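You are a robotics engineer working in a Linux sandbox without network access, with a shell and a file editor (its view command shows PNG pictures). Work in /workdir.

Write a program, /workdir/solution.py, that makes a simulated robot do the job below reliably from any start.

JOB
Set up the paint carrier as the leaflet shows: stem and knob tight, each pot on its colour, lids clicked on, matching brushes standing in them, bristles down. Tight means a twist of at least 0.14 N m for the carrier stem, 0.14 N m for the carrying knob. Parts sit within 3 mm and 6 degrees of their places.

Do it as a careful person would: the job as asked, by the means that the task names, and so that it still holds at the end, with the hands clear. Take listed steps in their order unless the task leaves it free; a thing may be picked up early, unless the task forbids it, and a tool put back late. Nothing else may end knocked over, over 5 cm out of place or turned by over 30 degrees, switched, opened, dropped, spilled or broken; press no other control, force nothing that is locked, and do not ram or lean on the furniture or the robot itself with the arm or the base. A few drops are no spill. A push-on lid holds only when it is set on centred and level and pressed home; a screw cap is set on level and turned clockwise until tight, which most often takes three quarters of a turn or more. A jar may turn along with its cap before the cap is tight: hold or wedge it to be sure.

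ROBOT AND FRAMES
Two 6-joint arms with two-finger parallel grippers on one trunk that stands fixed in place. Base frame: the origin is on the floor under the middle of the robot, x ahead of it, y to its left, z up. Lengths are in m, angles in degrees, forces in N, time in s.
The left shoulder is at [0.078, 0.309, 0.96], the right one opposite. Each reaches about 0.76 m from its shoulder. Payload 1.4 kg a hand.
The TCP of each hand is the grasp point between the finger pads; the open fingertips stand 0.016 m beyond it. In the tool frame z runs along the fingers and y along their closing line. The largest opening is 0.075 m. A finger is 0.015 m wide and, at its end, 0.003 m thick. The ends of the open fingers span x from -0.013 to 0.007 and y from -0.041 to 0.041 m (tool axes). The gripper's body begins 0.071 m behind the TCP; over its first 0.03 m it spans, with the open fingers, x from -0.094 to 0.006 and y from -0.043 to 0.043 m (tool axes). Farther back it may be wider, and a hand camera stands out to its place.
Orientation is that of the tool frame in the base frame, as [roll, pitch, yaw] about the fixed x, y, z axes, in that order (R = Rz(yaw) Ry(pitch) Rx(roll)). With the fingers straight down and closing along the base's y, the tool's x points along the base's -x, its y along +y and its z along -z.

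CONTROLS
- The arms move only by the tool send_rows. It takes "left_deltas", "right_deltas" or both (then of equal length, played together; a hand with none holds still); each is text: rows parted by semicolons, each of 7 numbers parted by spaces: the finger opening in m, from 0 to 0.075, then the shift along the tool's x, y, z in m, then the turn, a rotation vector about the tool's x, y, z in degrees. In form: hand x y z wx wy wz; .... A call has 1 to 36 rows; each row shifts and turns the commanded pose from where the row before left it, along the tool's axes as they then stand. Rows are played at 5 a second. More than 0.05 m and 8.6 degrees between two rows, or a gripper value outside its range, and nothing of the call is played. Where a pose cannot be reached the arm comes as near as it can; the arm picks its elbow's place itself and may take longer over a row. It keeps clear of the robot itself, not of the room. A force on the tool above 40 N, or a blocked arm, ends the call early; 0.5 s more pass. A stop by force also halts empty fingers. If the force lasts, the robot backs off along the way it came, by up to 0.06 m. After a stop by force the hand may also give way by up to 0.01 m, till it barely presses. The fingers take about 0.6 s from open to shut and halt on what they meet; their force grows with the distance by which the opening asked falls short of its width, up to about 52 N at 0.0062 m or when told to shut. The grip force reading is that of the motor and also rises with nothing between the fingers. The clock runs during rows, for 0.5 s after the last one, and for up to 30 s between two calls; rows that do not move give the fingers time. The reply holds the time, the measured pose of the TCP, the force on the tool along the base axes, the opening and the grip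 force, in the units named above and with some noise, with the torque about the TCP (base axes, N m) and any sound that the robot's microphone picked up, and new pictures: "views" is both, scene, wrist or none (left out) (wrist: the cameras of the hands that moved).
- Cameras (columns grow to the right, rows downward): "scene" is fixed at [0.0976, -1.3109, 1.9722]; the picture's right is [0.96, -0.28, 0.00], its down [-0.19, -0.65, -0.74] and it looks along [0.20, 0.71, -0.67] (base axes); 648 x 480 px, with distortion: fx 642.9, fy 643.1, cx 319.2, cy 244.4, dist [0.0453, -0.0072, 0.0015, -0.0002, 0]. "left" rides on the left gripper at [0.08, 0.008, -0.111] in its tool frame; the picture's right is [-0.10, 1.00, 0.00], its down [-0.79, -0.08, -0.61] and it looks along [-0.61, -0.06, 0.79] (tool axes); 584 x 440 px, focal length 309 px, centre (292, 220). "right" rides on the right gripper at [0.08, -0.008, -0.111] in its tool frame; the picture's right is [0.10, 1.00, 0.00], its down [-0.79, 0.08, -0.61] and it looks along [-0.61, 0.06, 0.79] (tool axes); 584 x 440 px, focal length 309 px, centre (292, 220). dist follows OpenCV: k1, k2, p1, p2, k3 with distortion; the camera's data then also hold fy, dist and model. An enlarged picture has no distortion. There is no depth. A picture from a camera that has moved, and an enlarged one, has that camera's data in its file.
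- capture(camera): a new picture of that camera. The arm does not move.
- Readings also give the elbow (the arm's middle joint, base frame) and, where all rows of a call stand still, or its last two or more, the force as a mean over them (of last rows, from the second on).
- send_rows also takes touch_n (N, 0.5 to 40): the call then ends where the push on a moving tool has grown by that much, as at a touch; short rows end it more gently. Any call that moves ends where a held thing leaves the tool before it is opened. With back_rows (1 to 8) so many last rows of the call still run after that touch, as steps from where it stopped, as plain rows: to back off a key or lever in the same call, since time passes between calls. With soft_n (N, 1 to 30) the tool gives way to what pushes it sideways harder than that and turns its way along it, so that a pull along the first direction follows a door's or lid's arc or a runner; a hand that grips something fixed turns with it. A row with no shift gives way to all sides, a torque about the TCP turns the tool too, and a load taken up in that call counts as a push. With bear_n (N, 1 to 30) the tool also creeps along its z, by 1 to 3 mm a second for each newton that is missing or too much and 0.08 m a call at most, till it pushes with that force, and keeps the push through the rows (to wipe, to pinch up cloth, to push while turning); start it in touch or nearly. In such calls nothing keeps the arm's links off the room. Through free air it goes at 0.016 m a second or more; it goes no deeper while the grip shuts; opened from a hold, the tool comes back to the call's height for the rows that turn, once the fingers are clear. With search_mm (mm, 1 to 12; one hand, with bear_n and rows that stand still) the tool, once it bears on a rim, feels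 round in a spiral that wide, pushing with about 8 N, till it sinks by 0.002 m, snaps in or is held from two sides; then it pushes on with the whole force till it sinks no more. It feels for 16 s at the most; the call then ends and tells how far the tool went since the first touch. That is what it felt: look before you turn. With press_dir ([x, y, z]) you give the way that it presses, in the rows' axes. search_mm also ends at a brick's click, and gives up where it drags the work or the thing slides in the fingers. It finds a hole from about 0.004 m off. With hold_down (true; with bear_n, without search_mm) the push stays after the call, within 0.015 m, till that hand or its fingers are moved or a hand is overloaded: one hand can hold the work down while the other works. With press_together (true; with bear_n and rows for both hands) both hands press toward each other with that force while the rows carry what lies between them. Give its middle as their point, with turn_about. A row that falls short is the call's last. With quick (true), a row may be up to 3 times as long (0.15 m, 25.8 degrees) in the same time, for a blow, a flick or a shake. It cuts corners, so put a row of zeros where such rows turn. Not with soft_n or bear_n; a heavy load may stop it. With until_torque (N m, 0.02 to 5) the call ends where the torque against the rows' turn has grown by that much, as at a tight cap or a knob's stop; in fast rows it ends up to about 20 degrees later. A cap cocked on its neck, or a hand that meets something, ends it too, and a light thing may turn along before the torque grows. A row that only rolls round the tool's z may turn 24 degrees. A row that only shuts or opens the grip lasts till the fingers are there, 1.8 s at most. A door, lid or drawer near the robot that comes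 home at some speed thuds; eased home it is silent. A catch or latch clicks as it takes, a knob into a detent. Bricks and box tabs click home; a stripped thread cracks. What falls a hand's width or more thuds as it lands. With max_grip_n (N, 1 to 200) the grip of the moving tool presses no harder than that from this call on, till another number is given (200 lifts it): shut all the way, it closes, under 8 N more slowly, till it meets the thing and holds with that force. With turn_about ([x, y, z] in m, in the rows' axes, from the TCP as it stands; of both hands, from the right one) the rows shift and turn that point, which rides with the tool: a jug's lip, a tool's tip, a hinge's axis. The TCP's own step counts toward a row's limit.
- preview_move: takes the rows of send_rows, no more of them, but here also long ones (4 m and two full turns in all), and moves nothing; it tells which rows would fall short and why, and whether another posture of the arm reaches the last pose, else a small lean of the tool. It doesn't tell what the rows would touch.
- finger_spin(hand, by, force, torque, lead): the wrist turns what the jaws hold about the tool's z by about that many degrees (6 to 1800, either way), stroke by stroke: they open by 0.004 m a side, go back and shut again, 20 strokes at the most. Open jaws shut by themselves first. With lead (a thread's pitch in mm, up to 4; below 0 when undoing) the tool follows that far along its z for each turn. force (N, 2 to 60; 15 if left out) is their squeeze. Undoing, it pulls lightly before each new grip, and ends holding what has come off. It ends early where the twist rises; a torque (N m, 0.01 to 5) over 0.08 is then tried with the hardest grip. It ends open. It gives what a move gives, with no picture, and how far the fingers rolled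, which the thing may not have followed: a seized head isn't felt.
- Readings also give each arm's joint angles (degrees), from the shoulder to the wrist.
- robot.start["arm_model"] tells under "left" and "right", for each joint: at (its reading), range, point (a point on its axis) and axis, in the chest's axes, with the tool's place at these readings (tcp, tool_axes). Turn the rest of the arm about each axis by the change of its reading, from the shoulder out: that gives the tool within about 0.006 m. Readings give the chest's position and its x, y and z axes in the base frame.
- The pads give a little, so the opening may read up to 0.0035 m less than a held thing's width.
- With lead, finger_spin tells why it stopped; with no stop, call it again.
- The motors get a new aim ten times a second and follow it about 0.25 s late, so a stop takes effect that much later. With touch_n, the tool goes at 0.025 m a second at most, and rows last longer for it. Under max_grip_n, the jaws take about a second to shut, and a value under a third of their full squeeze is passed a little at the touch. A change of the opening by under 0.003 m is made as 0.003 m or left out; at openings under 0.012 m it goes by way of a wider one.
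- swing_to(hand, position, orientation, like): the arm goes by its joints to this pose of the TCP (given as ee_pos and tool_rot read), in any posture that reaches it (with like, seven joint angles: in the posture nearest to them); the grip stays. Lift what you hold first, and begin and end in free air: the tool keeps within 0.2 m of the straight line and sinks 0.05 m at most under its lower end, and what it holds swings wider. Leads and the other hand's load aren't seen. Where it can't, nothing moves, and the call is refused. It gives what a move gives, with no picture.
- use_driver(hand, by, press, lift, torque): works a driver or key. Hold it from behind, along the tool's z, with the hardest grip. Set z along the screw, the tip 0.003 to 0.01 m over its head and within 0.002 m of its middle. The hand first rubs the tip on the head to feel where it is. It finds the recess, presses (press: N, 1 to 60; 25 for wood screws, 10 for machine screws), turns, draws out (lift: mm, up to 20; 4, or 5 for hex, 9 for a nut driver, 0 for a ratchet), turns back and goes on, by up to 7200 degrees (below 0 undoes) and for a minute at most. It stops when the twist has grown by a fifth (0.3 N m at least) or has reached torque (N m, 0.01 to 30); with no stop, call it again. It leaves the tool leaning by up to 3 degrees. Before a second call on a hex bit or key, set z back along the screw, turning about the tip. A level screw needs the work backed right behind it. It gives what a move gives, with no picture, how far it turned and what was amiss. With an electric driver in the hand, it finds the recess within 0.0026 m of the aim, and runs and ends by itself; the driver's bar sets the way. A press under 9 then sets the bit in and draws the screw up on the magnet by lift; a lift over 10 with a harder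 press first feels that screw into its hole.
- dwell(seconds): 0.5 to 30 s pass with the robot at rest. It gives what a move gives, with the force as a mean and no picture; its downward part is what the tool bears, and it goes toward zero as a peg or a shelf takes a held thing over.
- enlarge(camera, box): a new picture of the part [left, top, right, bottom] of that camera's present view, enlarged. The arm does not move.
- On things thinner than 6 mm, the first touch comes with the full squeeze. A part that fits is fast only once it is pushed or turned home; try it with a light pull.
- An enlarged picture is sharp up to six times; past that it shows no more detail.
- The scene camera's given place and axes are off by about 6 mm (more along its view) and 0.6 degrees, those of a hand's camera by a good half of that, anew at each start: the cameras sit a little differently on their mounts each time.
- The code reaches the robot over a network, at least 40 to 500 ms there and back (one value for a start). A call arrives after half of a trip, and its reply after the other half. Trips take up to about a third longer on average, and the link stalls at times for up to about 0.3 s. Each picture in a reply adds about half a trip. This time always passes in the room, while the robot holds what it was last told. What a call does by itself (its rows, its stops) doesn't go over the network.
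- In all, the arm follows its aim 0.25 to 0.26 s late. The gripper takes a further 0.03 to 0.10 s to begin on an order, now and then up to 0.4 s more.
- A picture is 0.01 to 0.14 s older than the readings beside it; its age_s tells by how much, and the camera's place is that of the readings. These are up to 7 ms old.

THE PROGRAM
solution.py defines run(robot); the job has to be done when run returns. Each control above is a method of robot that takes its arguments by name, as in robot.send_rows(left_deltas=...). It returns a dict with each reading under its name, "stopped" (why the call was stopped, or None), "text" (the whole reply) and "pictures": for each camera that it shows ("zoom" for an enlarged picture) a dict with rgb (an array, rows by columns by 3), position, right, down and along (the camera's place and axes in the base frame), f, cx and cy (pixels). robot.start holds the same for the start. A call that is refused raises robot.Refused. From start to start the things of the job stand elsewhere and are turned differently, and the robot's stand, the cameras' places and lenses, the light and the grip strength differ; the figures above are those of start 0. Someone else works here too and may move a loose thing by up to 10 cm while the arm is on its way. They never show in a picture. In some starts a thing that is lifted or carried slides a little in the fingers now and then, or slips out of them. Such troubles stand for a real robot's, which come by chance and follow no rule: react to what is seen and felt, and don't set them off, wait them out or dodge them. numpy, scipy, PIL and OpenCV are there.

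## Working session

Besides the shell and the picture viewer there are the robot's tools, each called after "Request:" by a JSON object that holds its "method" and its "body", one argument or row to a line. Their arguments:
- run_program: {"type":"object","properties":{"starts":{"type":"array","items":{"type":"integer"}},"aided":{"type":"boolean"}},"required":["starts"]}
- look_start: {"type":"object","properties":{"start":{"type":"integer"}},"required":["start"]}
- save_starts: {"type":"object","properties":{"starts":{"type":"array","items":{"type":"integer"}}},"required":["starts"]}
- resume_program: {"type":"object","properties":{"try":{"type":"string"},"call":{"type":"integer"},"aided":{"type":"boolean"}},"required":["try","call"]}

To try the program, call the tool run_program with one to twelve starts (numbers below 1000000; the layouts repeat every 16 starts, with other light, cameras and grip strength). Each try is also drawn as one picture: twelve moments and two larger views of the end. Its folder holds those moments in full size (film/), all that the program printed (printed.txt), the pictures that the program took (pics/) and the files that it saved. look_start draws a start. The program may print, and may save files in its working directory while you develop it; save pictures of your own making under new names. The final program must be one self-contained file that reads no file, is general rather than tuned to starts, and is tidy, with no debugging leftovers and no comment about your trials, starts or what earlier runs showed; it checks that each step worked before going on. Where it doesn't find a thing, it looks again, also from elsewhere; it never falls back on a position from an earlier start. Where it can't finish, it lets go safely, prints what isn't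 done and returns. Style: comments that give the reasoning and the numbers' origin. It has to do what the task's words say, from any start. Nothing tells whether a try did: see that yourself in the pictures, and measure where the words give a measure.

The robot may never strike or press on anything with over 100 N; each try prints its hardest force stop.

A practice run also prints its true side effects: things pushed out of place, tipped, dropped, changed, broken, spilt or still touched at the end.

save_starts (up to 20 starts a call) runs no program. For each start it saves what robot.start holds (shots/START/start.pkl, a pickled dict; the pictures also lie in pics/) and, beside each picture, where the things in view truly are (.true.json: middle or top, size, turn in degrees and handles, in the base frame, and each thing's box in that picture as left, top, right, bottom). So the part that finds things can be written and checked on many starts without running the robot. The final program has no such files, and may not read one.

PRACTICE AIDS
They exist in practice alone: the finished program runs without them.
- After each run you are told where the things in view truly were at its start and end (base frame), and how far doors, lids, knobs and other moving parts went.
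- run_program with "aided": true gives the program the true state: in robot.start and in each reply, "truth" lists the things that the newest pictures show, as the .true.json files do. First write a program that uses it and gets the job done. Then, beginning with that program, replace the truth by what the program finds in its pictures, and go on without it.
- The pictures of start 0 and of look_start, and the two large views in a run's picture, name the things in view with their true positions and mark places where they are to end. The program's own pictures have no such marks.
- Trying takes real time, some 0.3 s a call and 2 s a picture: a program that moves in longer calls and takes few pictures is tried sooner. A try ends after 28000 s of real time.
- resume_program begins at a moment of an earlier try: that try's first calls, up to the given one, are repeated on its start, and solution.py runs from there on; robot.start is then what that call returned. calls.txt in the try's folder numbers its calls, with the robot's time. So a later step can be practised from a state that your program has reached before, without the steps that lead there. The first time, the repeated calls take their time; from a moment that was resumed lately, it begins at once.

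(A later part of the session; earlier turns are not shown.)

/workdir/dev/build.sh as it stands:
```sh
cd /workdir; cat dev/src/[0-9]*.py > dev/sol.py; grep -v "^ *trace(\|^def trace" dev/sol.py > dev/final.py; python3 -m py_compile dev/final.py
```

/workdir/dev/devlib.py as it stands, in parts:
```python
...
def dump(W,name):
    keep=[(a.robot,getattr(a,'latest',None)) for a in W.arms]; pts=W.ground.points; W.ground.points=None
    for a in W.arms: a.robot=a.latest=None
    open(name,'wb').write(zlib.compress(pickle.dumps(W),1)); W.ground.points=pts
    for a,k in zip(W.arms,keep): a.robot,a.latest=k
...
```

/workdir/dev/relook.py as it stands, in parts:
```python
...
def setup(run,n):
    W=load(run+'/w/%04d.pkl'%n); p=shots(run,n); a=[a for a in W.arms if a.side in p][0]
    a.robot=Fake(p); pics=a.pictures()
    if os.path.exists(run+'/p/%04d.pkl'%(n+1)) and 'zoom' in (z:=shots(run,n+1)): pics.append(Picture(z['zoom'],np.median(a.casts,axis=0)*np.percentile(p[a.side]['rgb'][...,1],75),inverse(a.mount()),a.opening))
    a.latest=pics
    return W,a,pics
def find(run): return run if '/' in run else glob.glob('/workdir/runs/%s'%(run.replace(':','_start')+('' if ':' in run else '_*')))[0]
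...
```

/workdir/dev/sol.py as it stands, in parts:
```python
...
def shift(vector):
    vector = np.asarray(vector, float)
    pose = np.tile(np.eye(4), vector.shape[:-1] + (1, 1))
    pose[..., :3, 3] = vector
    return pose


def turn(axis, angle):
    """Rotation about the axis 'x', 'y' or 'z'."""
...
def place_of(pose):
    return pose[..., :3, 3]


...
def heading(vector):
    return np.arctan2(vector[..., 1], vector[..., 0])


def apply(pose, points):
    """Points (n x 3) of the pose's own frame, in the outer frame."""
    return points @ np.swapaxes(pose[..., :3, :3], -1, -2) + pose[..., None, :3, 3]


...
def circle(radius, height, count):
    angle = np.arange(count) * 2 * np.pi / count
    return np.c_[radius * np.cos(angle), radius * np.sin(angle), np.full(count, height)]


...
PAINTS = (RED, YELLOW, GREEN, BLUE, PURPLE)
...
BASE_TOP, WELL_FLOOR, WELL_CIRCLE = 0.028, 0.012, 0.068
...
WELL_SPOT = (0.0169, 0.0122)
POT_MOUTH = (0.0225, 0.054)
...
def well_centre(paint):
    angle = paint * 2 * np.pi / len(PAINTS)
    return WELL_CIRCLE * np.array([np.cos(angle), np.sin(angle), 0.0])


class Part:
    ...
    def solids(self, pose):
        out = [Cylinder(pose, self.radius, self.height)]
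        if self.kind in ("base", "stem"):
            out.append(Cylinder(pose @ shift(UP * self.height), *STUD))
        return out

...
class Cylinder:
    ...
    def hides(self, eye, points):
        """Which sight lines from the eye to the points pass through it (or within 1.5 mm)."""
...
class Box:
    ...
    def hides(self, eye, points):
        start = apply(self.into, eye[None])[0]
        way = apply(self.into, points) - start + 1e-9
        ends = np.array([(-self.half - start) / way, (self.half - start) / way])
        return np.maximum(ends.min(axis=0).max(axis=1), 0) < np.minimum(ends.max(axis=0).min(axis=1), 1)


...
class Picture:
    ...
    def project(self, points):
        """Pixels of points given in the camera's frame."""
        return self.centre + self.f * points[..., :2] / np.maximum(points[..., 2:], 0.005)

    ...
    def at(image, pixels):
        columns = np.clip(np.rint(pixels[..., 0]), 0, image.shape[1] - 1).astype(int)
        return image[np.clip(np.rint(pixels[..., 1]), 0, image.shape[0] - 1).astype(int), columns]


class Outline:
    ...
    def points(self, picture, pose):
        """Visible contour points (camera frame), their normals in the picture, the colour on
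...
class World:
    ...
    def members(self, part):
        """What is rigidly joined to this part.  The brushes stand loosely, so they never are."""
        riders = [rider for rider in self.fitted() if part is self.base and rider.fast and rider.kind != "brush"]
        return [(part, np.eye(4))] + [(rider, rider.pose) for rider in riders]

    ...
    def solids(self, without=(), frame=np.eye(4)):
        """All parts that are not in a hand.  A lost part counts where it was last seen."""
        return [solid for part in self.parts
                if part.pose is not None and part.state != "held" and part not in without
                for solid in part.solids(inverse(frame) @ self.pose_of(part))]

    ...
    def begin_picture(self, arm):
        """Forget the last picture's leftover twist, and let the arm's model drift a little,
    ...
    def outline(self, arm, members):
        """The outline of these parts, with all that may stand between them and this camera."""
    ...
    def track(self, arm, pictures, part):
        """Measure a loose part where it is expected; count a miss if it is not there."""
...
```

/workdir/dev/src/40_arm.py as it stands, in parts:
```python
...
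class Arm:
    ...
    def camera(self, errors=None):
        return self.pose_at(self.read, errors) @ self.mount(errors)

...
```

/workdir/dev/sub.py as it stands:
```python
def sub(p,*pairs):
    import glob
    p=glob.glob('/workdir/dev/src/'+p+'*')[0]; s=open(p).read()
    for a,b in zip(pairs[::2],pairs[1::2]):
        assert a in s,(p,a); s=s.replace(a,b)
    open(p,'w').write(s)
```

```bash
cd /workdir; cat dev/src/80_skills.py dev/src/90_plan.py
```

```text
# ======================================================================================
# Handling one part.
# ======================================================================================

HOVER = 0.02    # the hand stops this far short of a goal for a last look


def downward(arm):
    return (arm.tool()[:3, :3].T @ -UP).round(4).tolist()


def close_in(arm, part, goal):
    """Bring the open fingers round a part, which may be moved meanwhile.  goal() gives the
    tool's pose for the place where the part is believed to be."""
    world = arm.world
    landmark = world.base if part.state == "fitted" else part
    take_over(arm)
    for _ in range(3):
        tool, expected = goal(), world.pose_of(part)
        # The fingertips reach up to 0.018 m below the TCP.
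        clear = part.skin(expected)[:, 2].max() + 0.018 + HOVER - tool[2, 3]
        rungs = ladder(arm, arm.joints_at(tool))[:1 + round(clear / 0.01)]
        travel(arm, arm.pose_at(rungs[-1]), opening_for(part))
        seen = arm.look(part.skin(expected) if part is landmark else None)
        # A finger may hide the part from here; then its surroundings have to do.
        if landmark not in seen and (landmark.misses or not seen):
            landmark.misses += 1
            raise Setback(f"the {landmark} is not seen where it was")
        if length(part.skin(world.pose_of(part)) - part.skin(expected)).max() < 0.008:
            break
    local = inverse(expected) @ tool
    arm.correct(raised(world.pose_of(part) @ local, 0.004))
    if landmark not in arm.look() and landmark.misses and not beside_rim(world, part, expected):
        raise Setback(f"the {part} is not seen between the fingers")
    if length(place_of(world.pose_of(part) @ local) - place_of(arm.tool())) > 0.015:
        raise Setback(f"the {part} is not between the fingers")
    arm.settle(world.pose_of(part) @ local, 0.001)


def squeeze(arm, part, force):
    """Shut the fingers and check that they meet the part.  The pads give by up to 0.0035 m."""
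    arm.set_fingers(0, max_grip_n=force)
    if not -0.0045 < arm.opening - 2 * part.radius < 0.003:
        raise Setback(f"the fingers shut to {arm.opening:.4f} m, which is not the {part}'s width")


def picking_pose(arm, part, grip):
    """Beside a rim there is no room for a finger, so it comes down on the part's flank and rolls it off."""
    ground, tool = arm.world.ground, best_tool_pose(arm, part, part.pose, grip)
    if not beside_rim(arm.world, part, part.pose):
        return tool
    asides = np.outer([1, -1], tool[:3, 1]) * (HANDLING[part.kind].gap + FINGER[0, 2])
    return shift(asides[ground.even[ground.cell(place_of(tool) + 2 * asides)].argmax()]) @ tool


def pick_up(arm, part, grip):
    """Grip a loose part, lift it and see how it lies in the fingers."""
    arm.world.ground_part(part)
    close_in(arm, part, lambda: picking_pose(arm, part, grip))
    squeeze(arm, part, HANDLING[part.kind].squeeze)
    # The two flat pads centre the part and square it up.
    local = inverse(arm.tool()) @ part.pose
    local = aligned(local, unit(local[:3, 2] * [1, 0, 1]))
    local[1, 3] = 0.0
    arm.holding, part.state, part.pose = part, "held", inverse(arm.mount()) @ local
    arm.load_doubt = 1.5 * MM
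    if part.kind == "brush" and length(offset_from(arm, arm.world.seat_of(part))[0]) < POT_MOUTH[0]:
        # Leaning in its pot, it would jam in the lid.
        arm.settle(over(arm, arm.world.seat_of(part), 0.004), 0.001)
    rise(arm, HOVER)
    look_at_load(arm)
    trace("held", difference(arm.mount() @ part.pose, local) / np.repeat([DEG, MM], 3), arm.opening)


def look_at_load(arm):
    """Look, and make sure that the part is still in the hand.  Gives the parts seen."""
    for _ in range(2):
        seen = arm.look(arm.holding.skin(arm.load_pose()))
        if arm.holding in seen:
            return seen
    raise Setback(f"the {arm.holding} is not seen in the fingers")


def over(arm, seat, height):
    """The nearest tool pose that holds the part in line with the seat, this high over it."""
    load = aligned(arm.load_pose(), seat[:3, 2])
    load[:3, 3] = place_of(seat) + height * UP
    return load @ arm.hold()


def offset_from(arm, seat):
    """How the held part's foot lies from the seat, and the angle between their axes."""
    relative = inverse(seat) @ arm.load_pose()
    return seat[:3, :3] @ place_of(relative), tilt_of(relative)


def carry_over(arm):
    """Bring the held part over its seat, following the base if that has been moved."""
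    world, part = arm.world, arm.holding
    for _ in range(4):
        take_over(arm)
        tool = best_tool_pose(arm, part, world.seat_of(part), arm.hold(), at_seat=True)
        travel(arm, raised(tool, HANDLING[part.kind].entry + HOVER))
        if world.base not in look_at_load(arm):
            search(world, world.base)
        elif length(offset_from(arm, world.seat_of(part))[0][:2]) < 0.015:
            return
    raise Setback(f"the {part} does not get over its place")


def line_up(arm, aside):
    """Bring the held part just over the mouth of its seat, or this far beside that.  Part and base
    are measured in the same picture, so the arm's and the camera's errors drop out."""
    world, part = arm.world, arm.holding
    # A mouth leaves about 0.5 mm round its part, and its chamfer 1 mm more.
    for tolerance in np.array([0.9, 1.0, 1.2, 1.5, 2.0]) * MM:
        arm.settle(over(arm, shift(aside) @ world.seat_of(part), HANDLING[part.kind].entry + 0.006), 0.7 * MM)
        seen = look_at_load(arm)
        offset, tilt = offset_from(arm, shift(aside) @ world.seat_of(part))
        trace("line_up", offset / MM, "%.1f" % (tilt / DEG))
        if world.base not in seen or length(offset[:2]) > 0.015:
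            carry_over(arm)
        elif length(offset[:2]) < tolerance and tilt < 2 * DEG * tolerance / MM:
            return shift(aside) @ world.seat_of(part)
    raise Setback(f"the {part} does not come to rest over its place")


def lower(arm, seat, mouth, floor):
    """Take the held part down through a mouth to a floor (heights over the seat).  True, and no
    farther, once it bears on something: the push has grown by twice what the joints' friction feigns.
    Round the mouth the steps are short, since a hard push on the rim swivels a part in the fingers."""
    free = arm.force[2]
    for _ in range(12):
        offset = offset_from(arm, seat)[0]
        if offset[2] < floor + 0.5 * MM:
            break
        step = -UP * (0.0025 if offset[2] > mouth - 0.005 else max(offset[2] - floor, 0.0015))
        if offset[2] > mouth:
            step[:2] = -0.6 * offset[:2]
        arm.glide(shift(step) @ arm.pose_at(arm.aim), SLOW, rest=2)
        trace("lower", offset_from(arm, seat)[0] / MM, arm.force, free)
        if arm.force[2] - free > 4:
            arm.load_doubt = 1 * MM
            return True
    return False


def let_go(arm):
    part, pose = arm.holding, arm.load_pose()
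    arm.set_fingers(opening_for(part))
    arm.holding = None
    arm.world.put(part, pose, level_spread(0.004, 0.002, 5 * DEG, 2 * DEG))


def set_in(arm):
    """Put the held part into its seat and let go of it.  Where it lands on the rim, it is lifted
    and tried a little to one side: the wrist is too soft to drag it along."""
    world, part = arm.world, arm.holding
    handling = HANDLING[part.kind]
    carry_over(arm)
    # A slanted push slides down the chamfer on the wrist's side and jams on the other.
    bias = 0.002 * slant(shift(-place_of(arm.load_pose())) @ arm.tool()) * (part.kind != "brush")
    # The picture is least sure of depth, so the first tries are along the line of sight.
    ring = apply(turn("z", heading(place_of(arm.camera() - arm.load_pose()))), circle(0.0016, 0, 6))[[0, 3, 1, 5, 2, 4]]
    for aside in bias + np.vstack([np.zeros(3), ring, 2 * ring[:2]]):
        seat, arm.heard = line_up(arm, aside), ""
        lower(arm, seat, handling.entry, handling.rest)
        look_at_load(arm)
        (_, _, height), tilt = offset_from(arm, world.seat_of(part))
        trace("in", offset_from(arm, world.seat_of(part))[0] / MM, "%.1f" % (tilt / DEG))
        # Nothing squares a brush up once it is let go.
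        if height < (handling.entry + handling.rest) / 2 and (part.kind != "brush" or tilt < 3.5 * DEG):
            break
        arm.glide(raised(arm.pose_at(arm.aim), handling.entry + 0.009 - height), SLOW)
    else:
        raise Setback(f"the {part} stays {height:.4f} m over its seat")
    if part.kind == "lid":
        push(arm, 26)
    let_go(arm)
    part.state, part.pose = "fitted", raised(part.seat(), handling.rest)
    part.fast = handling.rest == 0 or part.kind == "lid" and "snap" in arm.heard
    arm.look()
    confirm(world, [part], arm)
    part.tried.clear()
    if part.kind == "pot" and part not in world.sought:
        # A well would take a fallen pot upside down, too.
        examine(world, part, part.middle(world.seat_of(part)))


def push(arm, force):
    """From a touch or nearly, press down step by step till a click or this force, and ease off.
    The wrist is wound up against the push as it grows, which keeps it upright."""
    start, free, depth = arm.pose_at(arm.aim), min(arm.force[2], 2.0), 0.0
    at, axes, tool = joint_axes(arm.sign, arm.read)
    wind_up = np.sum(axes * np.cross(place_of(tool) - at, -UP), axis=1) * WRIST_GIVE
    path = [arm.aim]
    while "snap" not in arm.heard and arm.force[2] - free < force and depth < 0.005 + force / SOFTEST:
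        depth += np.clip((force + free - arm.force[2]) / STIFFEST, 0.001, 0.002)
        path.append(arm.joints_at(raised(start, -depth)) + wind_up * max(arm.force[2] - free, 0))
        arm.follow(np.array(path[-2:]), STEADY, rest=2)
        trace("push", force, "%.1f" % (depth / MM), arm.force, (place_of(arm.tool() - start)) / MM, (arm.aim - arm.read)[3:] / DEG, arm.heard)
    arm.follow(np.array([arm.aim, arm.joints_at(raised(start, arm.tool()[2, 3] - start[2, 3]))]), STEADY)


def press_home(world, lid):
    """Press a lid that sits on its pot till it clicks, with both fingertips in its funnel."""
    # The lowest corner of a leaning fingertip is to lie on the lid's middle line, 2.5 mm under its rim.
    leans = np.arange(10, 51, 10) * DEG
    touches = tool_pose((lid.height - 0.0025) * UP, 0.0, leans) @ shift([-FINGER_BACK, 0, -FINGER[0, 0]])
    costs = np.array([Options(arm, lid, world.pose_of(lid), touches, True).cost for arm in world.arms])
    arm, touch = (things[i] for things, i in zip((world.arms, touches), np.unravel_index(costs.argmin(), costs.shape)))
    take_over(arm)
    local = inverse(world.pose_of(lid)) @ best_tool_pose(arm, lid, world.pose_of(lid), touch, at_seat=True)
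    travel(arm, raised(world.pose_of(lid) @ local, HOVER), 0.032)
    if world.base not in arm.look():
        raise Setback("the base is not seen under the hand")
    arm.settle(raised(world.pose_of(lid) @ local, 0.004), 0.001)
    arm.heard = ""
    arm.correct(world.pose_of(lid) @ local, SLOW)
    # A click takes up to about 25 N, and the robot stops a move at 40 N.
    push(arm, 32)
    lid.fast |= "snap" in arm.heard
    rise(arm, HOVER)
    arm.look()
    confirm(world, [lid], arm)
    if not lid.fast:
        world.put(lid, world.pose_of(lid), level_spread(0.002, 0.002, 0.0, 3 * DEG))
        raise Setback("a lid does not click, and has to be set on anew")


def place_nearby(arm):
    """A free place for the held part."""
    part, pose = arm.holding, arm.load_pose()
    places = free_places(arm.world, part, pose)
    costs = [Options(arm, part, place, arm.hold()[None]).cost[0] + 10 * length(place_of(place - pose))
             for place in places]
    if not np.isfinite(costs).any():
        raise Setback(f"there is no free place for the {part}")
    return places[np.argmin(costs)]


def put_down(arm, pose):
    part = arm.holding
    take_over(arm)
    travel(arm, raised(best_tool_pose(arm, part, pose, arm.hold()), HOVER))
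    arm.look(part.skin(arm.load_pose()))
    arm.settle(over(arm, pose, 0.006), 0.002)
    lower(arm, pose, 0.0, -0.006)
    let_go(arm)
    rise(arm, HOVER)
    # On its side, a part may roll or tip.
    if part not in arm.look() or tilt_of(pose) > 45 * DEG:
        arm.world.lose(part, part.pose)


# ======================================================================================
# Deciding what to do next.  Costs are in the units of awkwardness().
# ======================================================================================

# Each extra handling is another chance of a slip, so it has to save this much awkwardness.
TURN_COST, RELAY_COST = 3.0, 5.0
Move = collections.namedtuple("Move", "cost part arm grip well turn relay", defaults=(None, 0.0, None))


def costs_at(world, part, pose, at_seat=False):
    """The cost of holding the part at a pose, by arm and by grip."""
    return np.array([Options(arm, part, pose, at_seat=at_seat).cost + HANDLING[part.kind].costs / 2
                     for arm in world.arms])


def staleness(world, part):
    """Each try makes that grip and its like dearer, so a failed move is not simply repeated."""
    leans = HANDLING[part.kind].leans
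    costs = np.zeros((len(world.arms), len(leans)))
    for arm, grip in part.tried:
        costs[world.arms.index(arm)] += 1 + 2 * np.exp(-np.square((leans - leans[grip]) / (15 * DEG)))
    return costs


def seat_costs(world, part, wells, angle):
    """The cost of setting such a part in, by well, arm and grip, with the carrier turned by angle."""
    before = world.base.pose
    world.base.pose = before @ turn("z", -angle)
    costs = [costs_at(world, part, world.base.pose @ part.seat(well), at_seat=True) for well in wells]
    world.base.pose = before
    return np.array(costs) + (TURN_COST + angle / np.pi if angle else 0.0)


def cheapest(world, part, costs, **details):
    arm, grip = np.unravel_index(costs.argmin(), costs.shape)
    return Move(costs.min(), part, world.arms[arm], grip, **details)


def relays(world, part, picks, seats):
    """The moves to a free place, each with the cost of the whole way to the seat, which may lead
    by two more such places.  picks and seats are the costs at the two ends, by arm and grip."""
    places = free_places(world, part, part.pose)
    holds = np.reshape([costs_at(world, part, place) for place in places], (-1, *seats.shape))
    onward = seats
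    for _ in range(3):
        by_place = holds + RELAY_COST + (holds + onward).min(axis=(1, 2), keepdims=True)
        onward = np.minimum(seats, by_place.min(axis=0, initial=np.inf))
    return [cheapest(world, part, picks + costs, relay=place) for place, costs in zip(places, by_place)]


def clearings(world, part):
    """The moves that take the nearest loose neighbour well away from a part that it hems in."""
    gaps = {other: other.solids(other.pose)[0].distance(part.skin(part.pose)).min()
            for other in world.parts if other.state == "loose" and other not in (part, world.base)}
    neighbour = min(gaps, key=gaps.get, default=None)
    if neighbour is None or gaps[neighbour] > 0.04:
        return []
    picks = costs_at(world, neighbour, neighbour.pose) + staleness(world, neighbour)
    return [move for move in relays(world, neighbour, picks, np.zeros(picks.shape))
            if length(neighbour.middle(move.relay) - part.middle(part.pose)) > 0.13]


def next_move(world, parts):
    """The next move toward fitting these parts, which are of one kind: straight into a seat if
    that is easy, else after a turn of the carrier, or by way of a free place on the table."""
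    sample = parts[0]
    taken = [part.well for part in world.fitted() if part.kind == sample.kind]
    wells = [None] if sample in (world.stem, world.knob) else [well for well in PAINTS if well not in taken]
    # Far wells come first, while nothing stands in front of them.
    wells.sort(key=lambda well: -(world.base.pose @ sample.seat(well))[0, 3])
    picks = np.array([costs_at(world, part, part.pose) + staleness(world, part) for part in parts])
    mismatch = np.array([[np.inf if part.colour in PAINTS and part.colour != well else 0.0 for part in parts]
                         for well in wells])
    moves, all_seats = [], []
    for angle in np.arange(0, 360 if world.knob.fast else 1, 20) * DEG:
        all_seats.append(seat_costs(world, sample, wells, angle))
        costs = all_seats[-1][:, None] + picks + mismatch[..., None, None]
        # Any lid goes on any pot: share them out so that each arm keeps enough for its own side.
        for well, part in zip(*linear_sum_assignment(np.minimum(costs.min(axis=(2, 3)), 100))):
            moves.append(cheapest(world, parts[part], costs[well, part], well=wells[well], turn=angle))
            if angle == 0 and moves[-1].cost < picks[part].min() + TURN_COST:
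                return moves[-1]
    easiest = picks.min(axis=(1, 2)).argmin()
    if min(move.cost for move in moves) > picks[easiest].min() + RELAY_COST:
        seats = (np.min(all_seats, axis=0) + mismatch[:, easiest, None, None]).min(axis=0)
        moves += relays(world, parts[easiest], picks[easiest], seats)
    if not np.isfinite([move.cost for move in moves]).any():
        moves += clearings(world, parts[easiest])
    best = min(moves, key=lambda move: move.cost)
    if not np.isfinite(best.cost):
        for part in parts:
            part.misses += 1
        raise Setback(f"no grip takes the {sample} from where it lies to its place")
    return best


def advance(world):
    """Do the next thing that the leaflet asks for."""
    if not world.surveyed:
        return survey(world)
    if world.base.state == "lost" or world.base.misses:
        search(world, world.base)
    for arm in world.arms:
        if arm.holding is not None:
            return set_in(arm)
    for step in ([world.stem], [world.knob], world.pots, world.lids, world.brushes):
        for part in step:
            if part.state == "fitted" and not part.fast:
                return (press_home if part.kind == "lid" else screw_down)(world, part)
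        waiting = [part for part in step if part.state != "fitted"]
        if waiting:
            break
    else:
        return inspect(world)
    for part in waiting:
        if part.state == "lost" or part.misses > 1:
            return search(world, part)
    # What has fallen on the carrier is in the others' way.
    on_carrier = [part for part in waiting
                  if length((part.middle(part.pose) - place_of(world.base.pose))[:2]) < world.base.radius]
    move = next_move(world, on_carrier or waiting)
    trace("MOVE", "%.1f" % move.cost, str(move.part), move.arm.side, move.well, "lean", round(HANDLING[move.part.kind].leans[move.grip] / DEG), "turn", move.turn / DEG, None if move.relay is None else place_of(move.relay))
    if move.turn:
        return turn_carrier(world, move.turn)
    move.part.tried.append((move.arm, move.grip))
    pick_up(move.arm, move.part, HANDLING[move.part.kind].grips[move.grip])
    if move.relay is None:
        move.part.well = move.well
        set_in(move.arm)
    else:
        put_down(move.arm, move.relay)


def free_hand(arm):
    """After a setback: put down what the hand still has, or note its loss, and get clear."""
    part = arm.holding
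    if arm.grip == 0:
        arm.play(rest=5)
    if part is not None and arm.opening < min(2 * part.radius, part.height) / 2:
        arm.world.lose(part, raised(arm.load_pose(), -part.lowest(arm.load_pose())))
        arm.holding = None
    if arm.holding is not None:
        rise(arm, 0.06)
        put_down(arm, place_nearby(arm))
        if part not in arm.world.sought:
            arm.world.lose(part, part.pose)
    elif arm.grip == 0:
        arm.set_fingers(arm.opening + 0.014)
    rise(arm, OVER_THE_KIT - arm.tool()[2, 3])


def empty_hand(arm):
    """If no free place could be reached, lower the load till something bears it, and let go."""
    if arm.holding is not None:
        below = shift(place_of(arm.load_pose()) * [1, 1, 0])
        any(lower(arm, below, 0.0, 0.0) for _ in range(10))
        let_go(arm)


def attempt(action, argument):
    """False if the action ends in a setback."""
    try:
        action(argument)
    except Setback as setback:
        print(f"Setback: {setback}")
        trace("SETBACK", setback)
        return False
    return True


def work(world):
    """A part that is upside down takes seven steps, so the job is given up after twenty without a gain."""
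    most_done, idle = 0, 0
    while not world.inspected and idle < 20:
        if not attempt(advance, world):
            for arm in world.arms:
                attempt(free_hand, arm)
        done = [part for part in world.fitted() if part.fast]
        most_done, idle = max(len(done), most_done), 0 if len(done) > most_done else idle + 1
    for action, arm in itertools.product((empty_hand, park), world.arms):
        attempt(action, arm)
    undone = [str(part) for part in world.parts if part is not world.base and part not in done]
    print("The carrier is set up." if world.inspected else "Not done: " + (", ".join(undone) or "the last check"))


def run(robot):
    world = World()
    world.arms = [Arm(robot, side, world) for side in ("right", "left")]
    work(world)
```

```bash
cd /workdir; cat dev/src/85_screw.py; cat dev/devlib.py dev/drops.py dev/full.py dev/ev.sh dev/relook.py
```

```text
# ======================================================================================
# Turning about the carrier's axis.  finger_spin needs an upright tool, which seldom reaches
# the base, so the whole arm swings a leaning hand round the axis, stroke by stroke.
# ======================================================================================

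# The pads slip on a part at about 0.7 x squeeze x radius.  This much of squeeze x radius lets
# them slip at three times the twist that the job asks for, so a thread cannot be forced.
CLUTCH = 0.6
# The 0.14 N m of the job, and 0.05 for the scatter of the reading from stroke to stroke.
TIGHT = 0.19
MOST_TWIST = 2 * 0.14
PITCH = 1.1 * MM
# Enough to wind up the soft arm; on longer strokes, slipping pads creep off a tight part.
TRIAL = 40 * DEG


class Swing:
    """The widest clockwise stroke that either arm can make with a hold on the stem or the
    knob: arm, grip, the yaw at which it begins, and its angle."""

    def __init__(self, world, part):
        self.world, self.part, self.turned, best = world, part, None, -np.inf
        handling = HANDLING[part.kind]
        for arm, extras in zip(world.arms, handling.costs + 2 * staleness(world, part)):
            for grip, costs in enumerate(Options(arm, part, self.axis(), at_seat=True).round):
                for first in range(len(costs)):
                    run = costs[first - np.arange(17)]
                    count = np.argmin(np.r_[run < 8, False])
                    if count > 1 and count - run[:count].mean() - extras[grip] > best:
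                        best, chosen = count - run[:count].mean() - extras[grip], (arm, grip)
                        self.first, self.angle = first * 10 * DEG, (count - 1) * 10 * DEG
        if not np.isfinite(best):
            raise Setback(f"neither arm can turn the {part}")
        part.tried.append(chosen)
        self.arm, self.grip = chosen[0], handling.grips[chosen[1]]

    def axis(self):
        return shift(place_of(self.world.pose_of(self.part)))

    def tool(self, turned=0.0):
        return self.axis() @ turn("z", self.first - turned) @ self.grip

    def wind_back(self, angle):
        """Take the open hand to this angle before the stroke's end, and look where the base is now."""
        arm, goal = self.arm, max(self.angle - angle, 0.0)
        if self.turned is None or length(place_of(self.tool(self.turned) - arm.tool())) > 0.01:
            close_in(arm, self.part, lambda: self.tool(goal))
        else:
            arm.follow(np.r_[[arm.aim], arm.joints_at(self.tool(np.linspace(self.turned, goal, 20)))], BRISK)
            if self.world.base not in arm.look() or length(place_of(self.tool(goal)) - place_of(arm.tool())) > 0.015:
                raise Setback("the base is not seen where it was")
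            arm.settle(self.tool(goal), 0.0015)
        self.turned = goal

    def stroke(self, pace, **options):
        """Turn the command clockwise to the stroke's end, keeping whatever it leads the tool by."""
        command = self.arm.pose_at(self.arm.aim)
        axis = shift(place_of(command) + place_of(self.axis()) - place_of(self.tool(self.turned)))
        poses = axis @ turn("z", np.linspace(0, self.turned - self.angle, 20)) @ inverse(axis) @ command
        self.turned = self.angle
        self.arm.follow(self.arm.joints_at(poses), pace, **options)

    def let_go(self):
        self.arm.set_fingers(opening_for(self.part))

    def twist(self, angle):
        """One stroke of screwing.  Gives the twist at its end; infinite if the twist has ended the
        stroke early or has worked the pads off the part."""
        self.wind_back(angle)
        gauge(self.arm, self.part)
        squeeze(self.arm, self.part, CLUTCH / self.part.radius)
        try:
            # A light push starts the thread, follows it down, and keeps the base from turning along.
            self.stroke(BRISK if angle > TRIAL else STEADY, bear_n=5, press_dir=downward(self.arm),
                        until_torque=MOST_TWIST)
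            twist = self.arm.torque[2]
        except Stopped as stop:
            if "torque" not in str(stop) and "left the tool" not in str(stop):
                raise
            twist, self.turned = np.inf, difference(self.tool(), self.arm.tool())[2]
        trace("stroke %.0f" % (heading(self.world.base.pose[:3, 0]) / DEG), self.arm.force, twist, (place_of(self.arm.tool()) - place_of(self.tool(self.turned))) / MM, "%.0f" % (self.turned / DEG), self.arm.torque)
        self.let_go()
        if twist > TIGHT:
            self.world.loosen(self.world.base, 0.002, 10 * DEG)
        return twist


def screw_down(world, part):
    """Turn the stem or the knob till it is down on its seat and a second, short stroke also finds
    it tight.  The twist is always read in the same posture, so the joints' friction is the same
    each time, and a stroke with open fingers shows how much it is."""
    swing = Swing(world, part)
    swing.wind_back(TRIAL)
    swing.stroke(STEADY)
    tight = TIGHT + swing.arm.torque[2]
    trace("swing", swing.arm.side, swing.angle / DEG, 180 - tilt_of(swing.grip) / DEG, tight)
    strokes = int(2 * np.pi * (HANDLING[part.kind].rest / PITCH + 3) / swing.angle)
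    if not any(swing.twist(swing.angle) > tight and swing.twist(TRIAL) > tight for _ in range(strokes)):
        raise Setback(f"the {part} does not come tight")
    part.fast, part.pose = True, part.seat()
    swing.arm.look()
    confirm(world, [part], swing.arm)
    part.tried.clear()


def turn_carrier(world, angle):
    """Ease the carrier off the table by its knob and turn it, to bring wells within reach.
    It only ever turns clockwise, so any drag on the table tightens the threads."""
    swing = Swing(world, world.knob)
    arm, count = swing.arm, int(np.ceil(angle / swing.angle))
    for _ in range(count):
        swing.wind_back(angle / count)
        squeeze(arm, world.knob, 40)
        # The carrier's 5 N sag the arm by about 3 mm.
        arm.glide(raised(arm.pose_at(arm.aim), 0.006), SLOW)
        before = arm.tool()
        swing.stroke(STEADY)
        arm.glide(raised(arm.pose_at(arm.aim), -0.007), SLOW)
        swing.let_go()
        world.base.pose = world.base.pose @ turn("z", difference(arm.tool(), before)[2])
        world.loosen(world.base, 0.004, 11 * DEG)
        if world.base not in arm.look():
            raise Setback("the base is not seen as it was turned")
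    world.knob.tried.clear()
import sys,pickle,time,traceback,os,copy,zlib,glob; sys.path.insert(0,'/workdir/dev')
import sol
from sol import *
np.set_printoptions(linewidth=200,suppress=True,precision=2)
LOG=[None]; ROB=[None]
class Rec:
    def __init__(s,robot):
        s.r=robot; s.start=robot.start; s.log=[('start',{},s.strip(robot.start))]; s.Refused=robot.Refused; s.last=robot.start
        for d in 'pws': os.makedirs(d,exist_ok=True)
    def strip(s,r): return {k:v for k,v in r.items() if k!='pictures'}
    def __getattr__(s,n):
        def f(**k):
            r=getattr(s.r,n)(**k)
            if r.get('pictures'): pickle.dump({c:{**p,'rgb':cv2.imencode('.png',p['rgb'],[cv2.IMWRITE_PNG_COMPRESSION,1])[1]} for c,p in r['pictures'].items()},open('p/%04d.pkl'%len(s.log),'wb'))
            s.log.append((n,k,s.strip(r)))
            if 'left_ee_pos' in r or 'right_ee_pos' in r: s.last={**s.last,**r}
            return r
        return f
    def save(s): pickle.dump(s.log,open('log.pkl','wb'))
def shots(run,n): return {c:{**p,'rgb':cv2.imdecode(p['rgb'],1)} for c,p in pickle.load(open(run+'/p/%04d.pkl'%n,'rb')).items()}
def note(*a):
    r=ROB[0]
    if r is None: return print(*a)
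    if LOG[0] is None: LOG[0]=open('notes.txt','w')
    print('[%d %.0fs]'%(len(r.log)-1,r.last.get('time',0)),*a,file=LOG[0]); LOG[0].flush()
def draw(W,arm,pic):
    im=np.clip(pic.rgb[...,::-1]*255,0,255).astype(np.uint8).copy()
    for p in W.parts:
        if p.state=='loose' or p.state=='fitted' and p.kind=='brush': T=inverse(arm.camera())@W.pose_of(p); o=W.outline(arm,W.members(p))
        elif p is arm.holding: T=p.pose; o=Outline([(p,np.eye(4))],[],True)
        else: continue
        if T[2,3]<-0.1 or length(T[:3,3])>0.7: continue
        for u in pic.project(o.points(pic,T)[0]): cv2.circle(im,(int(u[0]*16),int(u[1]*16)),10,(0,0,255) if p.misses else (255,0,255) if p.state=='held' else (255,255,0),-1,cv2.LINE_AA,4)
    return im
def dump(W,name):
    keep=[(a.robot,getattr(a,'latest',None)) for a in W.arms]; pts=W.ground.points; W.ground.points=None
    for a in W.arms: a.robot=a.latest=None
    open(name,'wb').write(zlib.compress(pickle.dumps(W),1)); W.ground.points=pts
    for a,k in zip(W.arms,keep): a.robot,a.latest=k
def load(name):
    b=open(name,'rb').read(); W=pickle.loads(zlib.decompress(b) if b[0]==0x78 else b); W.ground.points=Ground().points
    for p in W.parts:
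        for k,v in Part(p.kind,p.colour).__dict__.items():
            if not hasattr(p,k) or k in('radius','height'): setattr(p,k,v)
    for k,v in World().__dict__.items():
        if not hasattr(W,k): setattr(W,k,v)
    W.sought=set(W.sought)
    for a in W.arms: a.__dict__.setdefault('heard',''); a.__dict__.setdefault('casts',[np.array([1.005,1,.95])]*12); a.__dict__.setdefault('load_doubt',.0003)
    return W
_look=Arm.look
def look(self,close_up=None):
    n=len(ROB[0].log); dump(self.world,'w/%04d.pkl'%n)
    t=time.process_time(); seen=_look(self,close_up); W=self.world; lost=[str(p) for p in W.parts if p.state=='lost']
    note('look',n,self.side,'%.2f'%(time.process_time()-t),'seen',len(seen),'base' if W.base in seen else '','LOAD-UNSEEN' if self.holding is not None and self.holding not in seen else '',('lost',lost if len(lost)<3 else len(lost)) if lost else '',[str(p) for p in W.parts if p.misses] or '')
    return seen
Arm.look=look
USUAL=('_ee_pos','_tool_rot','_force','force','_torque','_opening','angles','_elbow','z of','position','axes','time','text','pictures','truth','real','so far')
def extra(r): return {k:v for k,v in r.items() if not k.endswith(USUAL) and v and not k.startswith('stopped ')}
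_send=Arm.send
def send(self,path,options):
    try: return _send(self,path,options)
    finally:
        r=ROB[0].log[-1][2]
        if extra(r): note('   !',extra(r))
Arm.send=send
def wrap_run(main):
    def run(robot):
        rob=ROB[0]=Rec(robot); LOG[0]=None; t=time.time()
        try: main(rob)
        except Exception: note(traceback.format_exc()); print(traceback.format_exc()[-300:])
        finally: note('END real %.0f'%(time.time()-t)); rob.save()
    return run
sol.trace=note
def revive(robot,path):
    W=load('/workdir/runs/'+path)
    for a in W.arms: a.robot=robot
    if 'left_ee_pos' not in robot.start: robot.dwell(seconds=.5)
    for a in W.arms: a.take_readings(robot.last)
    return W
def tr(*names):
    for l in ROB[0].log[::-1][:2]:
        T=[(t['name'][-8:],t['centre'],t['yaw'],t['tilt']) for t in l[2].get('truth',[]) if any(n in t['name'] for n in names) and (t['centre'][2]>.773 or 'base' in t['name'])]
        if T: return T
_adv=sol.advance
def advance(W):
    dump(W,'s/%04d.pkl'%(len(ROB[0].log)-1)); return _adv(W)
sol.advance=advance
# ---- emulated slip-outs: the fingers open for a moment in the middle of a carry
DROPS={}
_follow=Arm.follow
def follow(self,path,pace,rest=0,**o):
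    p=self.holding
    if p is not None and DROPS.get(p.kind) and (pace is BRISK or DROPS[p.kind][0]=='lift'):
        fr=DROPS[p.kind].pop(0)
        if fr=='lift': fr=1.0
        if fr is not None:
            d=np.r_[0,np.cumsum(length(np.diff(place_of(forward(self.sign,path)),axis=0)))]; k=max(2,np.searchsorted(d,fr*d[-1]))
            _follow(self,path[:k],pace); note('DROP',str(p),place_of(self.load_pose()))
            self.grip=self.opening+0.006; _follow(self,path[k-1:k+2],pace,1); self.set_fingers(0)
            raise Stopped('the held thing left the tool (emulated)')
    return _follow(self,path,pace,rest,**o)
Arm.follow=follow

_attempt=sol.attempt
def attempt(action,argument):
    ok=_attempt(action,argument)
    if not ok and open('notes.txt').read().count('nowhere')>2: raise RuntimeError('dev: three failed searches')
    return ok
sol.attempt=attempt
def resume(states,gain=1):
    """run() that revives whichever of these states fits the arms' poses, and works till so many more parts are fitted"""
    def main(robot):
        robot.dwell(seconds=.5)
        far=lambda s: sum(length(place_of(forward(a.sign,a.read))-robot.last[a.side+'_ee_pos']) for a in load('/workdir/runs/'+s).arms)
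        S=['%s_start%s/s/%04d.pkl'%(a,b,int(c)) for a,b,c in (s.split(':') for s in states.split())]
        W=revive(robot,min(S,key=far)); n=len(W.fitted()); DROPS.clear()
        def adv(W):
            if len(W.fitted())>=n+gain: W.inspected=True
            else: advance(W)
        sol.advance=adv
        try: work(W)
        finally: sol.advance=advance
    return wrap_run(main)
_load=load
def load(name):
    W=_load(name); W.ground.heights[W.ground.heights>.008]=TRAY_RIM; return W
import sys; sys.path.insert(0,'/workdir/dev')
from devlib import *
def main(robot):
    g=np.random.default_rng(int(robot.start['pictures']['left']['rgb'].sum()))
    pick=lambda: ['lift',0.15,0.3,0.5,0.7,0.9][g.integers(6)]
    DROPS.clear(); DROPS.update(stem=[pick()],knob=[pick()],**{k:[None]*g.integers(5)+[pick()] for k in('pot','lid','brush')})
    note('DROPS',DROPS); sol.run(robot)
run=wrap_run(main)
import sys; sys.path.insert(0,'/workdir/dev')
from devlib import *
run=wrap_run(sol.run)
# ev.sh RUN:start [lines]: drops, examines, relays and setbacks
grep "DROP \|examine\|MOVE.*\]\|SETBACK\|Error${3:+\\|$3}" /workdir/runs/$(echo $1 | sed 's/:/_start/')/notes.txt | grep -v emulated | sed 's/array//g; s/SETBACK/SB/; s/turn 0.0//; s/  */ /g; s/ [0-9]*s\]/]/; s/\(examine [a-z ]*\)\[[^]]*\]/\1/; s/[(),]//g' | cut -c1-100 | uniq -f1 | head -${2:-20}
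# usage: relook.py RUN n1 n2 ... : repeats the looks at these call numbers and draws them
import sys; sys.path.insert(0,'/workdir/dev')
from devlib import *
Arm.still_shot=lambda s: s.robot.capture(camera=s.side)['pictures'][s.side]
class Fake:
    def __init__(s,p): s.p=p
    def capture(s,camera): return {'pictures':s.p}
def setup(run,n):
    W=load(run+'/w/%04d.pkl'%n); p=shots(run,n); a=[a for a in W.arms if a.side in p][0]
    a.robot=Fake(p); pics=a.pictures()
    if os.path.exists(run+'/p/%04d.pkl'%(n+1)) and 'zoom' in (z:=shots(run,n+1)): pics.append(Picture(z['zoom'],np.median(a.casts,axis=0)*np.percentile(p[a.side]['rgb'][...,1],75),inverse(a.mount()),a.opening))
    a.latest=pics
    return W,a,pics
def find(run): return run if '/' in run else glob.glob('/workdir/runs/%s'%(run.replace(':','_start')+('' if ':' in run else '_*')))[0]
if __name__=='__main__':
    ims=[]
    for arg in sys.argv[1:]:
        if ':' in arg or '/' in arg: run=find(arg); continue
        n=int(arg.rstrip('zblr')); W,a,pics=setup(run,n)
        seen=W.observe(a,pics); print(n,[str(p) for p in seen],'miss',[str(p) for p in W.parts if p.misses])
        if 'r' in arg: W.parts=[]
        for pic in (pics if 'b' in arg else pics[-1:] if 'z' in arg else pics[:1]):
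            im=draw(W,a,pic)
            if 'l' in arg: im=np.uint8([(0,0,220),(0,200,230),(0,150,0),(220,0,0),(160,0,120),(0,120,255),(100,150,190),(255,255,255),(230,190,150),(40,40,40)])[pic.label]
            c=np.zeros((440,584,3),np.uint8); k=min(440/im.shape[0],584/im.shape[1],1); im=cv2.resize(im,None,fx=k,fy=k); c[:im.shape[0],:im.shape[1]]=im; cv2.putText(c,arg,(5,18),0,.6,(0,0,255),2); ims.append(c)
    while len(ims)%3 and len(ims)>3: ims.append(ims[0]*0)
    cv2.imwrite('/workdir/dev/m.png',np.vstack([np.hstack(ims[i:i+3]) for i in range(0,len(ims),3)]))
```

```bash
cd /workdir; grep -n "" runs/038_start9/notes.txt | awk -F'[][ ]' '$2>=965 && $2<=1000' | cut -c1-150 | head -40; cat dev/sub.py
```

```text
548:[966 1793s] look 966 right 0.16 seen 5    
549:[971 1798s] load 0.83
550:[971 1798s] look 970 right 0.21 seen 5    
551:[971 1798s] held [ 0.02 -0.21 -0.2  -0.76  0.32 -0.48] 0.01
552:[972 1803s] DROP yellow brush [ 0.58 -0.12  0.08]
553:[974 1806s] SETBACK the held thing left the tool (emulated)
554:[978 1814s] look 978 right 0.21 seen 3 base  ('lost', ['yellow brush']) 
555:[982 1820s] look 981 right 1.34 seen 4 base  ('lost', ['yellow brush']) 
556:[986 1827s] look 985 right 0.28 seen 3 base  ('lost', ['yellow brush']) 
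557:[990 1835s] look 989 right 0.30 seen 1 base  ('lost', ['yellow brush']) 
558:[994 1840s] look 993 right 0.28 seen 2 base  ('lost', ['yellow brush']) 
559:[994 1840s] examine yellow brush [ 0.48 -0.12  0.03] (array([ 483.69, -108.15,   26.52]), array([-0.07,  0.93,  0.35]))
560:[994 1840s] MOVE 3.3 purple brush right 4 lean -62 turn 0.0 None
561:[997 1851s] look 996 right 0.19 seen 3    
562:[999 1853s] look 999 right 0.13 seen 3    
def sub(p,*pairs):
    import glob
    p=glob.glob('/workdir/dev/src/'+p+'*')[0]; s=open(p).read()
    for a,b in zip(pairs[::2],pairs[1::2]):
        assert a in s,(p,a); s=s.replace(a,b)
    open(p,'w').write(s)
```

```bash
cd /workdir; cat > /tmp/a.py <<'E'
import sys; sys.path.insert(0,'/workdir/dev')
from relook import *
run=find('038:9')
for n in (966,970,978,981,985):
    W,a,pics=setup(run,n); b=W.base
    y0=heading(b.pose[:3,0])/DEG; p0=place_of(b.pose).copy()
    W.begin_picture(a); ok=W.track(a,pics,b)
    o=W.outline(a,W.members(b)); pts,_,col,shown=o.points(pics[0],inverse(a.camera())@b.pose)
    print(n,'yaw',y0,p0,'track',ok,b.misses,len(pts),shown,np.bincount(col), np.sqrt(np.diag(W.spread)[W.slot[b]])/np.repeat([DEG,MM],3))
E
python3 /tmp/a.py; python3 dev/relook.py 038:9 978 981 985
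```

```text
966 yaw -123.25541049241012 [0.48 0.02 0.  ] track False 0 0 0.0 [] [0.   0.   0.25 1.39 1.4  0.  ]
970 yaw -123.25395324050191 [0.48 0.02 0.  ] track False 0 0 0.0 [] [0.   0.   0.25 1.39 1.4  0.  ]
978 yaw -123.25427570246876 [0.48 0.02 0.  ] track True 0 344 0.3598326359832636 [  1   4   4   2   4  41  94 194] [0.   0.   0.24 1.39 1.4  0.  ]
981 yaw -123.27969439839501 [0.48 0.02 0.  ] track False 1 301 0.36662606577344703 [  2   2   1   3   4  33  98 158] [ 0.    0.   14.14 14.21 14.21  0.  ]
985 yaw 20.677153923813336 [0.48 0.02 0.  ] track True 0 125 0.2741228070175439 [ 2  0  3  6  6  5 52 51] [0.   0.   0.29 1.58 1.59 0.  ]
978 ['base', 'green brush', 'red brush'] miss []
981 ['green brush', 'red brush', 'blue brush', 'base'] miss []
985 ['red brush', 'green brush', 'base'] miss []
```

View /workdir/dev/m.png

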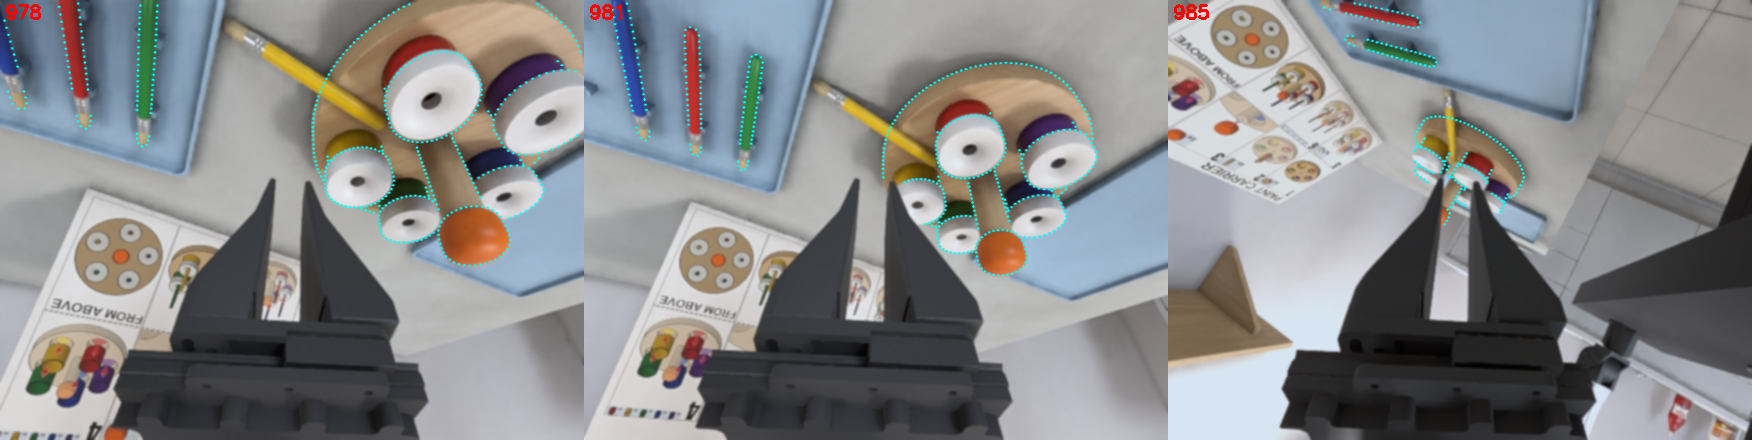

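```bash
cd /workdir; df -h . | tail -1; ls -d runs/*/p | sed 's/runs.//; s/.p$//' | tr '\n' ' '; cat > /tmp/e.py <<'E'
import sys; sys.path.insert(0,'/workdir/dev')
from sub import sub
sub('20','''    def slide(self, picture, pose, spread):''','''    def paint_votes(self, picture, pose):
        """Only their paints tell the base's wells apart.  For each well: how many of 24 points on
        its pot, or else on its spot, show the right paint, less those that show another."""
        pots = {part.well: part.solids(pose @ local)[0] for part, local in self.members if part.kind == "pot"}
        votes = []
        for paint in PAINTS:
            ring = (POT_MOUTH[0], BASE_TOP + 0.005) if paint in pots else (0.7 * WELL_SPOT[0], WELL_FLOOR)
            points = apply(pose @ shift(well_centre(paint)), circle(*ring, 24))
            points = points[picture.at(picture.free, picture.project(points)) > 0]
            for solid in self.in_the_way + [pots[other] for other in pots if other != paint]:
                points = points[~solid.hides(np.zeros(3), points)]
            label = picture.at(picture.label, picture.project(points))
            votes.append(2 * np.sum(label == paint) - np.isin(label, PAINTS).sum())
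        return np.array(votes)

    def slide(self, picture, pose, spread):''')
E
python3 /tmp/e.py; sh dev/build.sh; cat dev/regress.py
```

```text
/dev/vda        252G   19G   64G  23% /
019_start0 019_start4 020_start4 021_start4 022_start4 023_start4 024_start4 025_start0 025_start13 025_start14 025_start4 025_start7 025_start8 027_start1 027_start10 027_start101 027_start11 027_start12 027_start15 027_start16 027_start2 027_start24 027_start3 027_start6 027_start9 028_start1 028_start101 028_start11 028_start6 029_start11 029_start12 029_start2 029_start6 030_start10 030_start101 030_start11 030_start19 030_start40 030_start6 031_start101 033_start1 033_start2 033_start3 033_start4 034_start1 035_start3 036_start4 037_start4 038_start0 038_start12 038_start5 038_start7 038_start8 038_start9 # old against new observe() on logged pictures
import sys,importlib.util; sys.path.insert(0,'/workdir/dev')
from devlib import *
from relook import *
sp=importlib.util.spec_from_file_location('old','/tmp/sol_old.py'); old=importlib.util.module_from_spec(sp); sp.loader.exec_module(old)
sol.trace=lambda *a:0
rng=np.random.default_rng(1); new=Outline.slide; tot=[0,0]
for run in sorted(glob.glob('/workdir/runs/02[57]_*')):
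    fs=sorted(glob.glob(run+'/w/*.pkl'))
    for f in rng.choice(fs,min(len(fs),int(sys.argv[1])),replace=False):
        n=int(f[-8:-4]); R=[]
        for sl in (old.Outline.slide,new):
            Outline.slide=sl; W,a,pics=setup(run,n); seen=W.observe(a,pics); R.append({W.parts.index(p):p.pose for p in seen})
        tot=[t+len(r) for t,r in zip(tot,R)]
        d={str(W.parts[i]):round(length(W.parts[i].middle(R[0][i])-W.parts[i].middle(R[1][i]))/MM,1) for i in R[0] if i in R[1]}; d={k:v for k,v in d.items() if v>.8}
        if set(R[0])-set(R[1]) or d: print(run[-8:],n,'lost',[str(W.parts[i]) for i in set(R[0])-set(R[1])],d,flush=True)
print(tot)
```

```bash
cd /workdir; grep -c paint_votes dev/src/20_vision.py; cat > /tmp/a.py <<'E'
import sys; sys.path.insert(0,'/workdir/dev')
from relook import *
sol.trace=lambda *a:0
rng=np.random.default_rng(1); R=[]
for run in sorted(glob.glob('/workdir/runs/027_*')+glob.glob('/workdir/runs/030_*')):
    fs=sorted(glob.glob(run+'/w/*.pkl'))
    for f in rng.choice(fs,min(len(fs),40),replace=False):
        n=int(f[-8:-4]); W,a,pics=setup(run,n); b=W.base
        if b.state!='loose': continue
        W.begin_picture(a)
        if not W.track(a,pics,b): continue
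        o=W.outline(a,W.members(b)); T=inverse(a.camera())@b.pose
        V=np.array([o.paint_votes(pics[0],T@turn('z',72*k*DEG)) for k in range(5)])
        R.append((run[-12:],n,len(W.members(b)),o.points(pics[0],T)[3],V))
pickle.dump(R,open('/tmp/v.pkl','wb'))
print(len(R))
S=np.array([r[4].sum(1) for r in R]); sh=np.array([r[3] for r in R]); m=np.array([r[2] for r in R])
for lo,hi in((1,3),(4,8),(9,12),(13,13)):
  for k in ((m>=lo)&(m<=hi)&(sh>.3),(m>=lo)&(m<=hi)&(sh<=.3)):
    print(lo,hi,k.sum(),'right',np.percentile(S[k,0],[0,5,50]),'wrong',np.percentile(S[k,1:].max(1),[50,95,100]),'wells>=3: right',np.bincount([(r[4][0]>=3).sum() for r,x in zip(R,k) if x]),'wrong',np.bincount([(r[4][1:]>=3).sum(1).max() for r,x in zip(R,k) if x]))
print([(r[0],r[1],r[4][0]) for r in R if r[4][0].min()<-2][:10])
E
python3 /tmp/a.py
```

```text
1
548
1 3 226 right [-74.  12.  58.] wrong [-57.5 -11.   71. ] wells>=3: right [ 6  4 40 42 56 78] wrong [222   1   0   0   3]
1 3 24 right [ 0.   0.  11.5] wrong [-11.   0.   0.] wells>=3: right [ 6 13  5] wrong [24]
4 8 47 right [11.  19.3 37. ] wrong [-21.  20.  24.] wells>=3: right [ 0  7 12 22  1  5] wrong [28 18  1]
4 8 41 right [-6. 10. 20.] wrong [-13.  -4.  24.] wells>=3: right [ 0 14 14 11  2] wrong [39  2]
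9 12 5 right [28.  28.6 35. ] wrong [-35.  -27.6 -27. ] wells>=3: right [0 0 2 1 1 1] wrong [5]
9 12 55 right [ 9.  17.7 38. ] wrong [-36. -15.  -9.] wells>=3: right [ 0  3 13  7 11 21] wrong [55]
13 13 53 right [ 2.   5.4 33. ] wrong [-32.   -4.2  -1. ] wells>=3: right [ 1  7  2  9 21 13] wrong [52  1]
13 13 97 right [ 0.   1.8 12. ] wrong [-12.  -1.   0.] wells>=3: right [12 28 23 19 11  4] wrong [97]
[('027_start101', 121, array([ 4, 10, -4,  0,  0])), ('030_start101', 384, array([-9, 24,  0,  0,  0])), ('030_start101', 103, array([-19, -21,   0, -24, -10])), ('030_start101', 490, array([  0,   0,   8,   0, -14])), ('030_start101', 42, array([ -9, -10,  -8,  -5,  -1])), ('030_start101', 146, array([-20,   0, -20,  -9,  -9])), ('030_start101', 333, array([-9, 24, -4,  0,  0]))]
```

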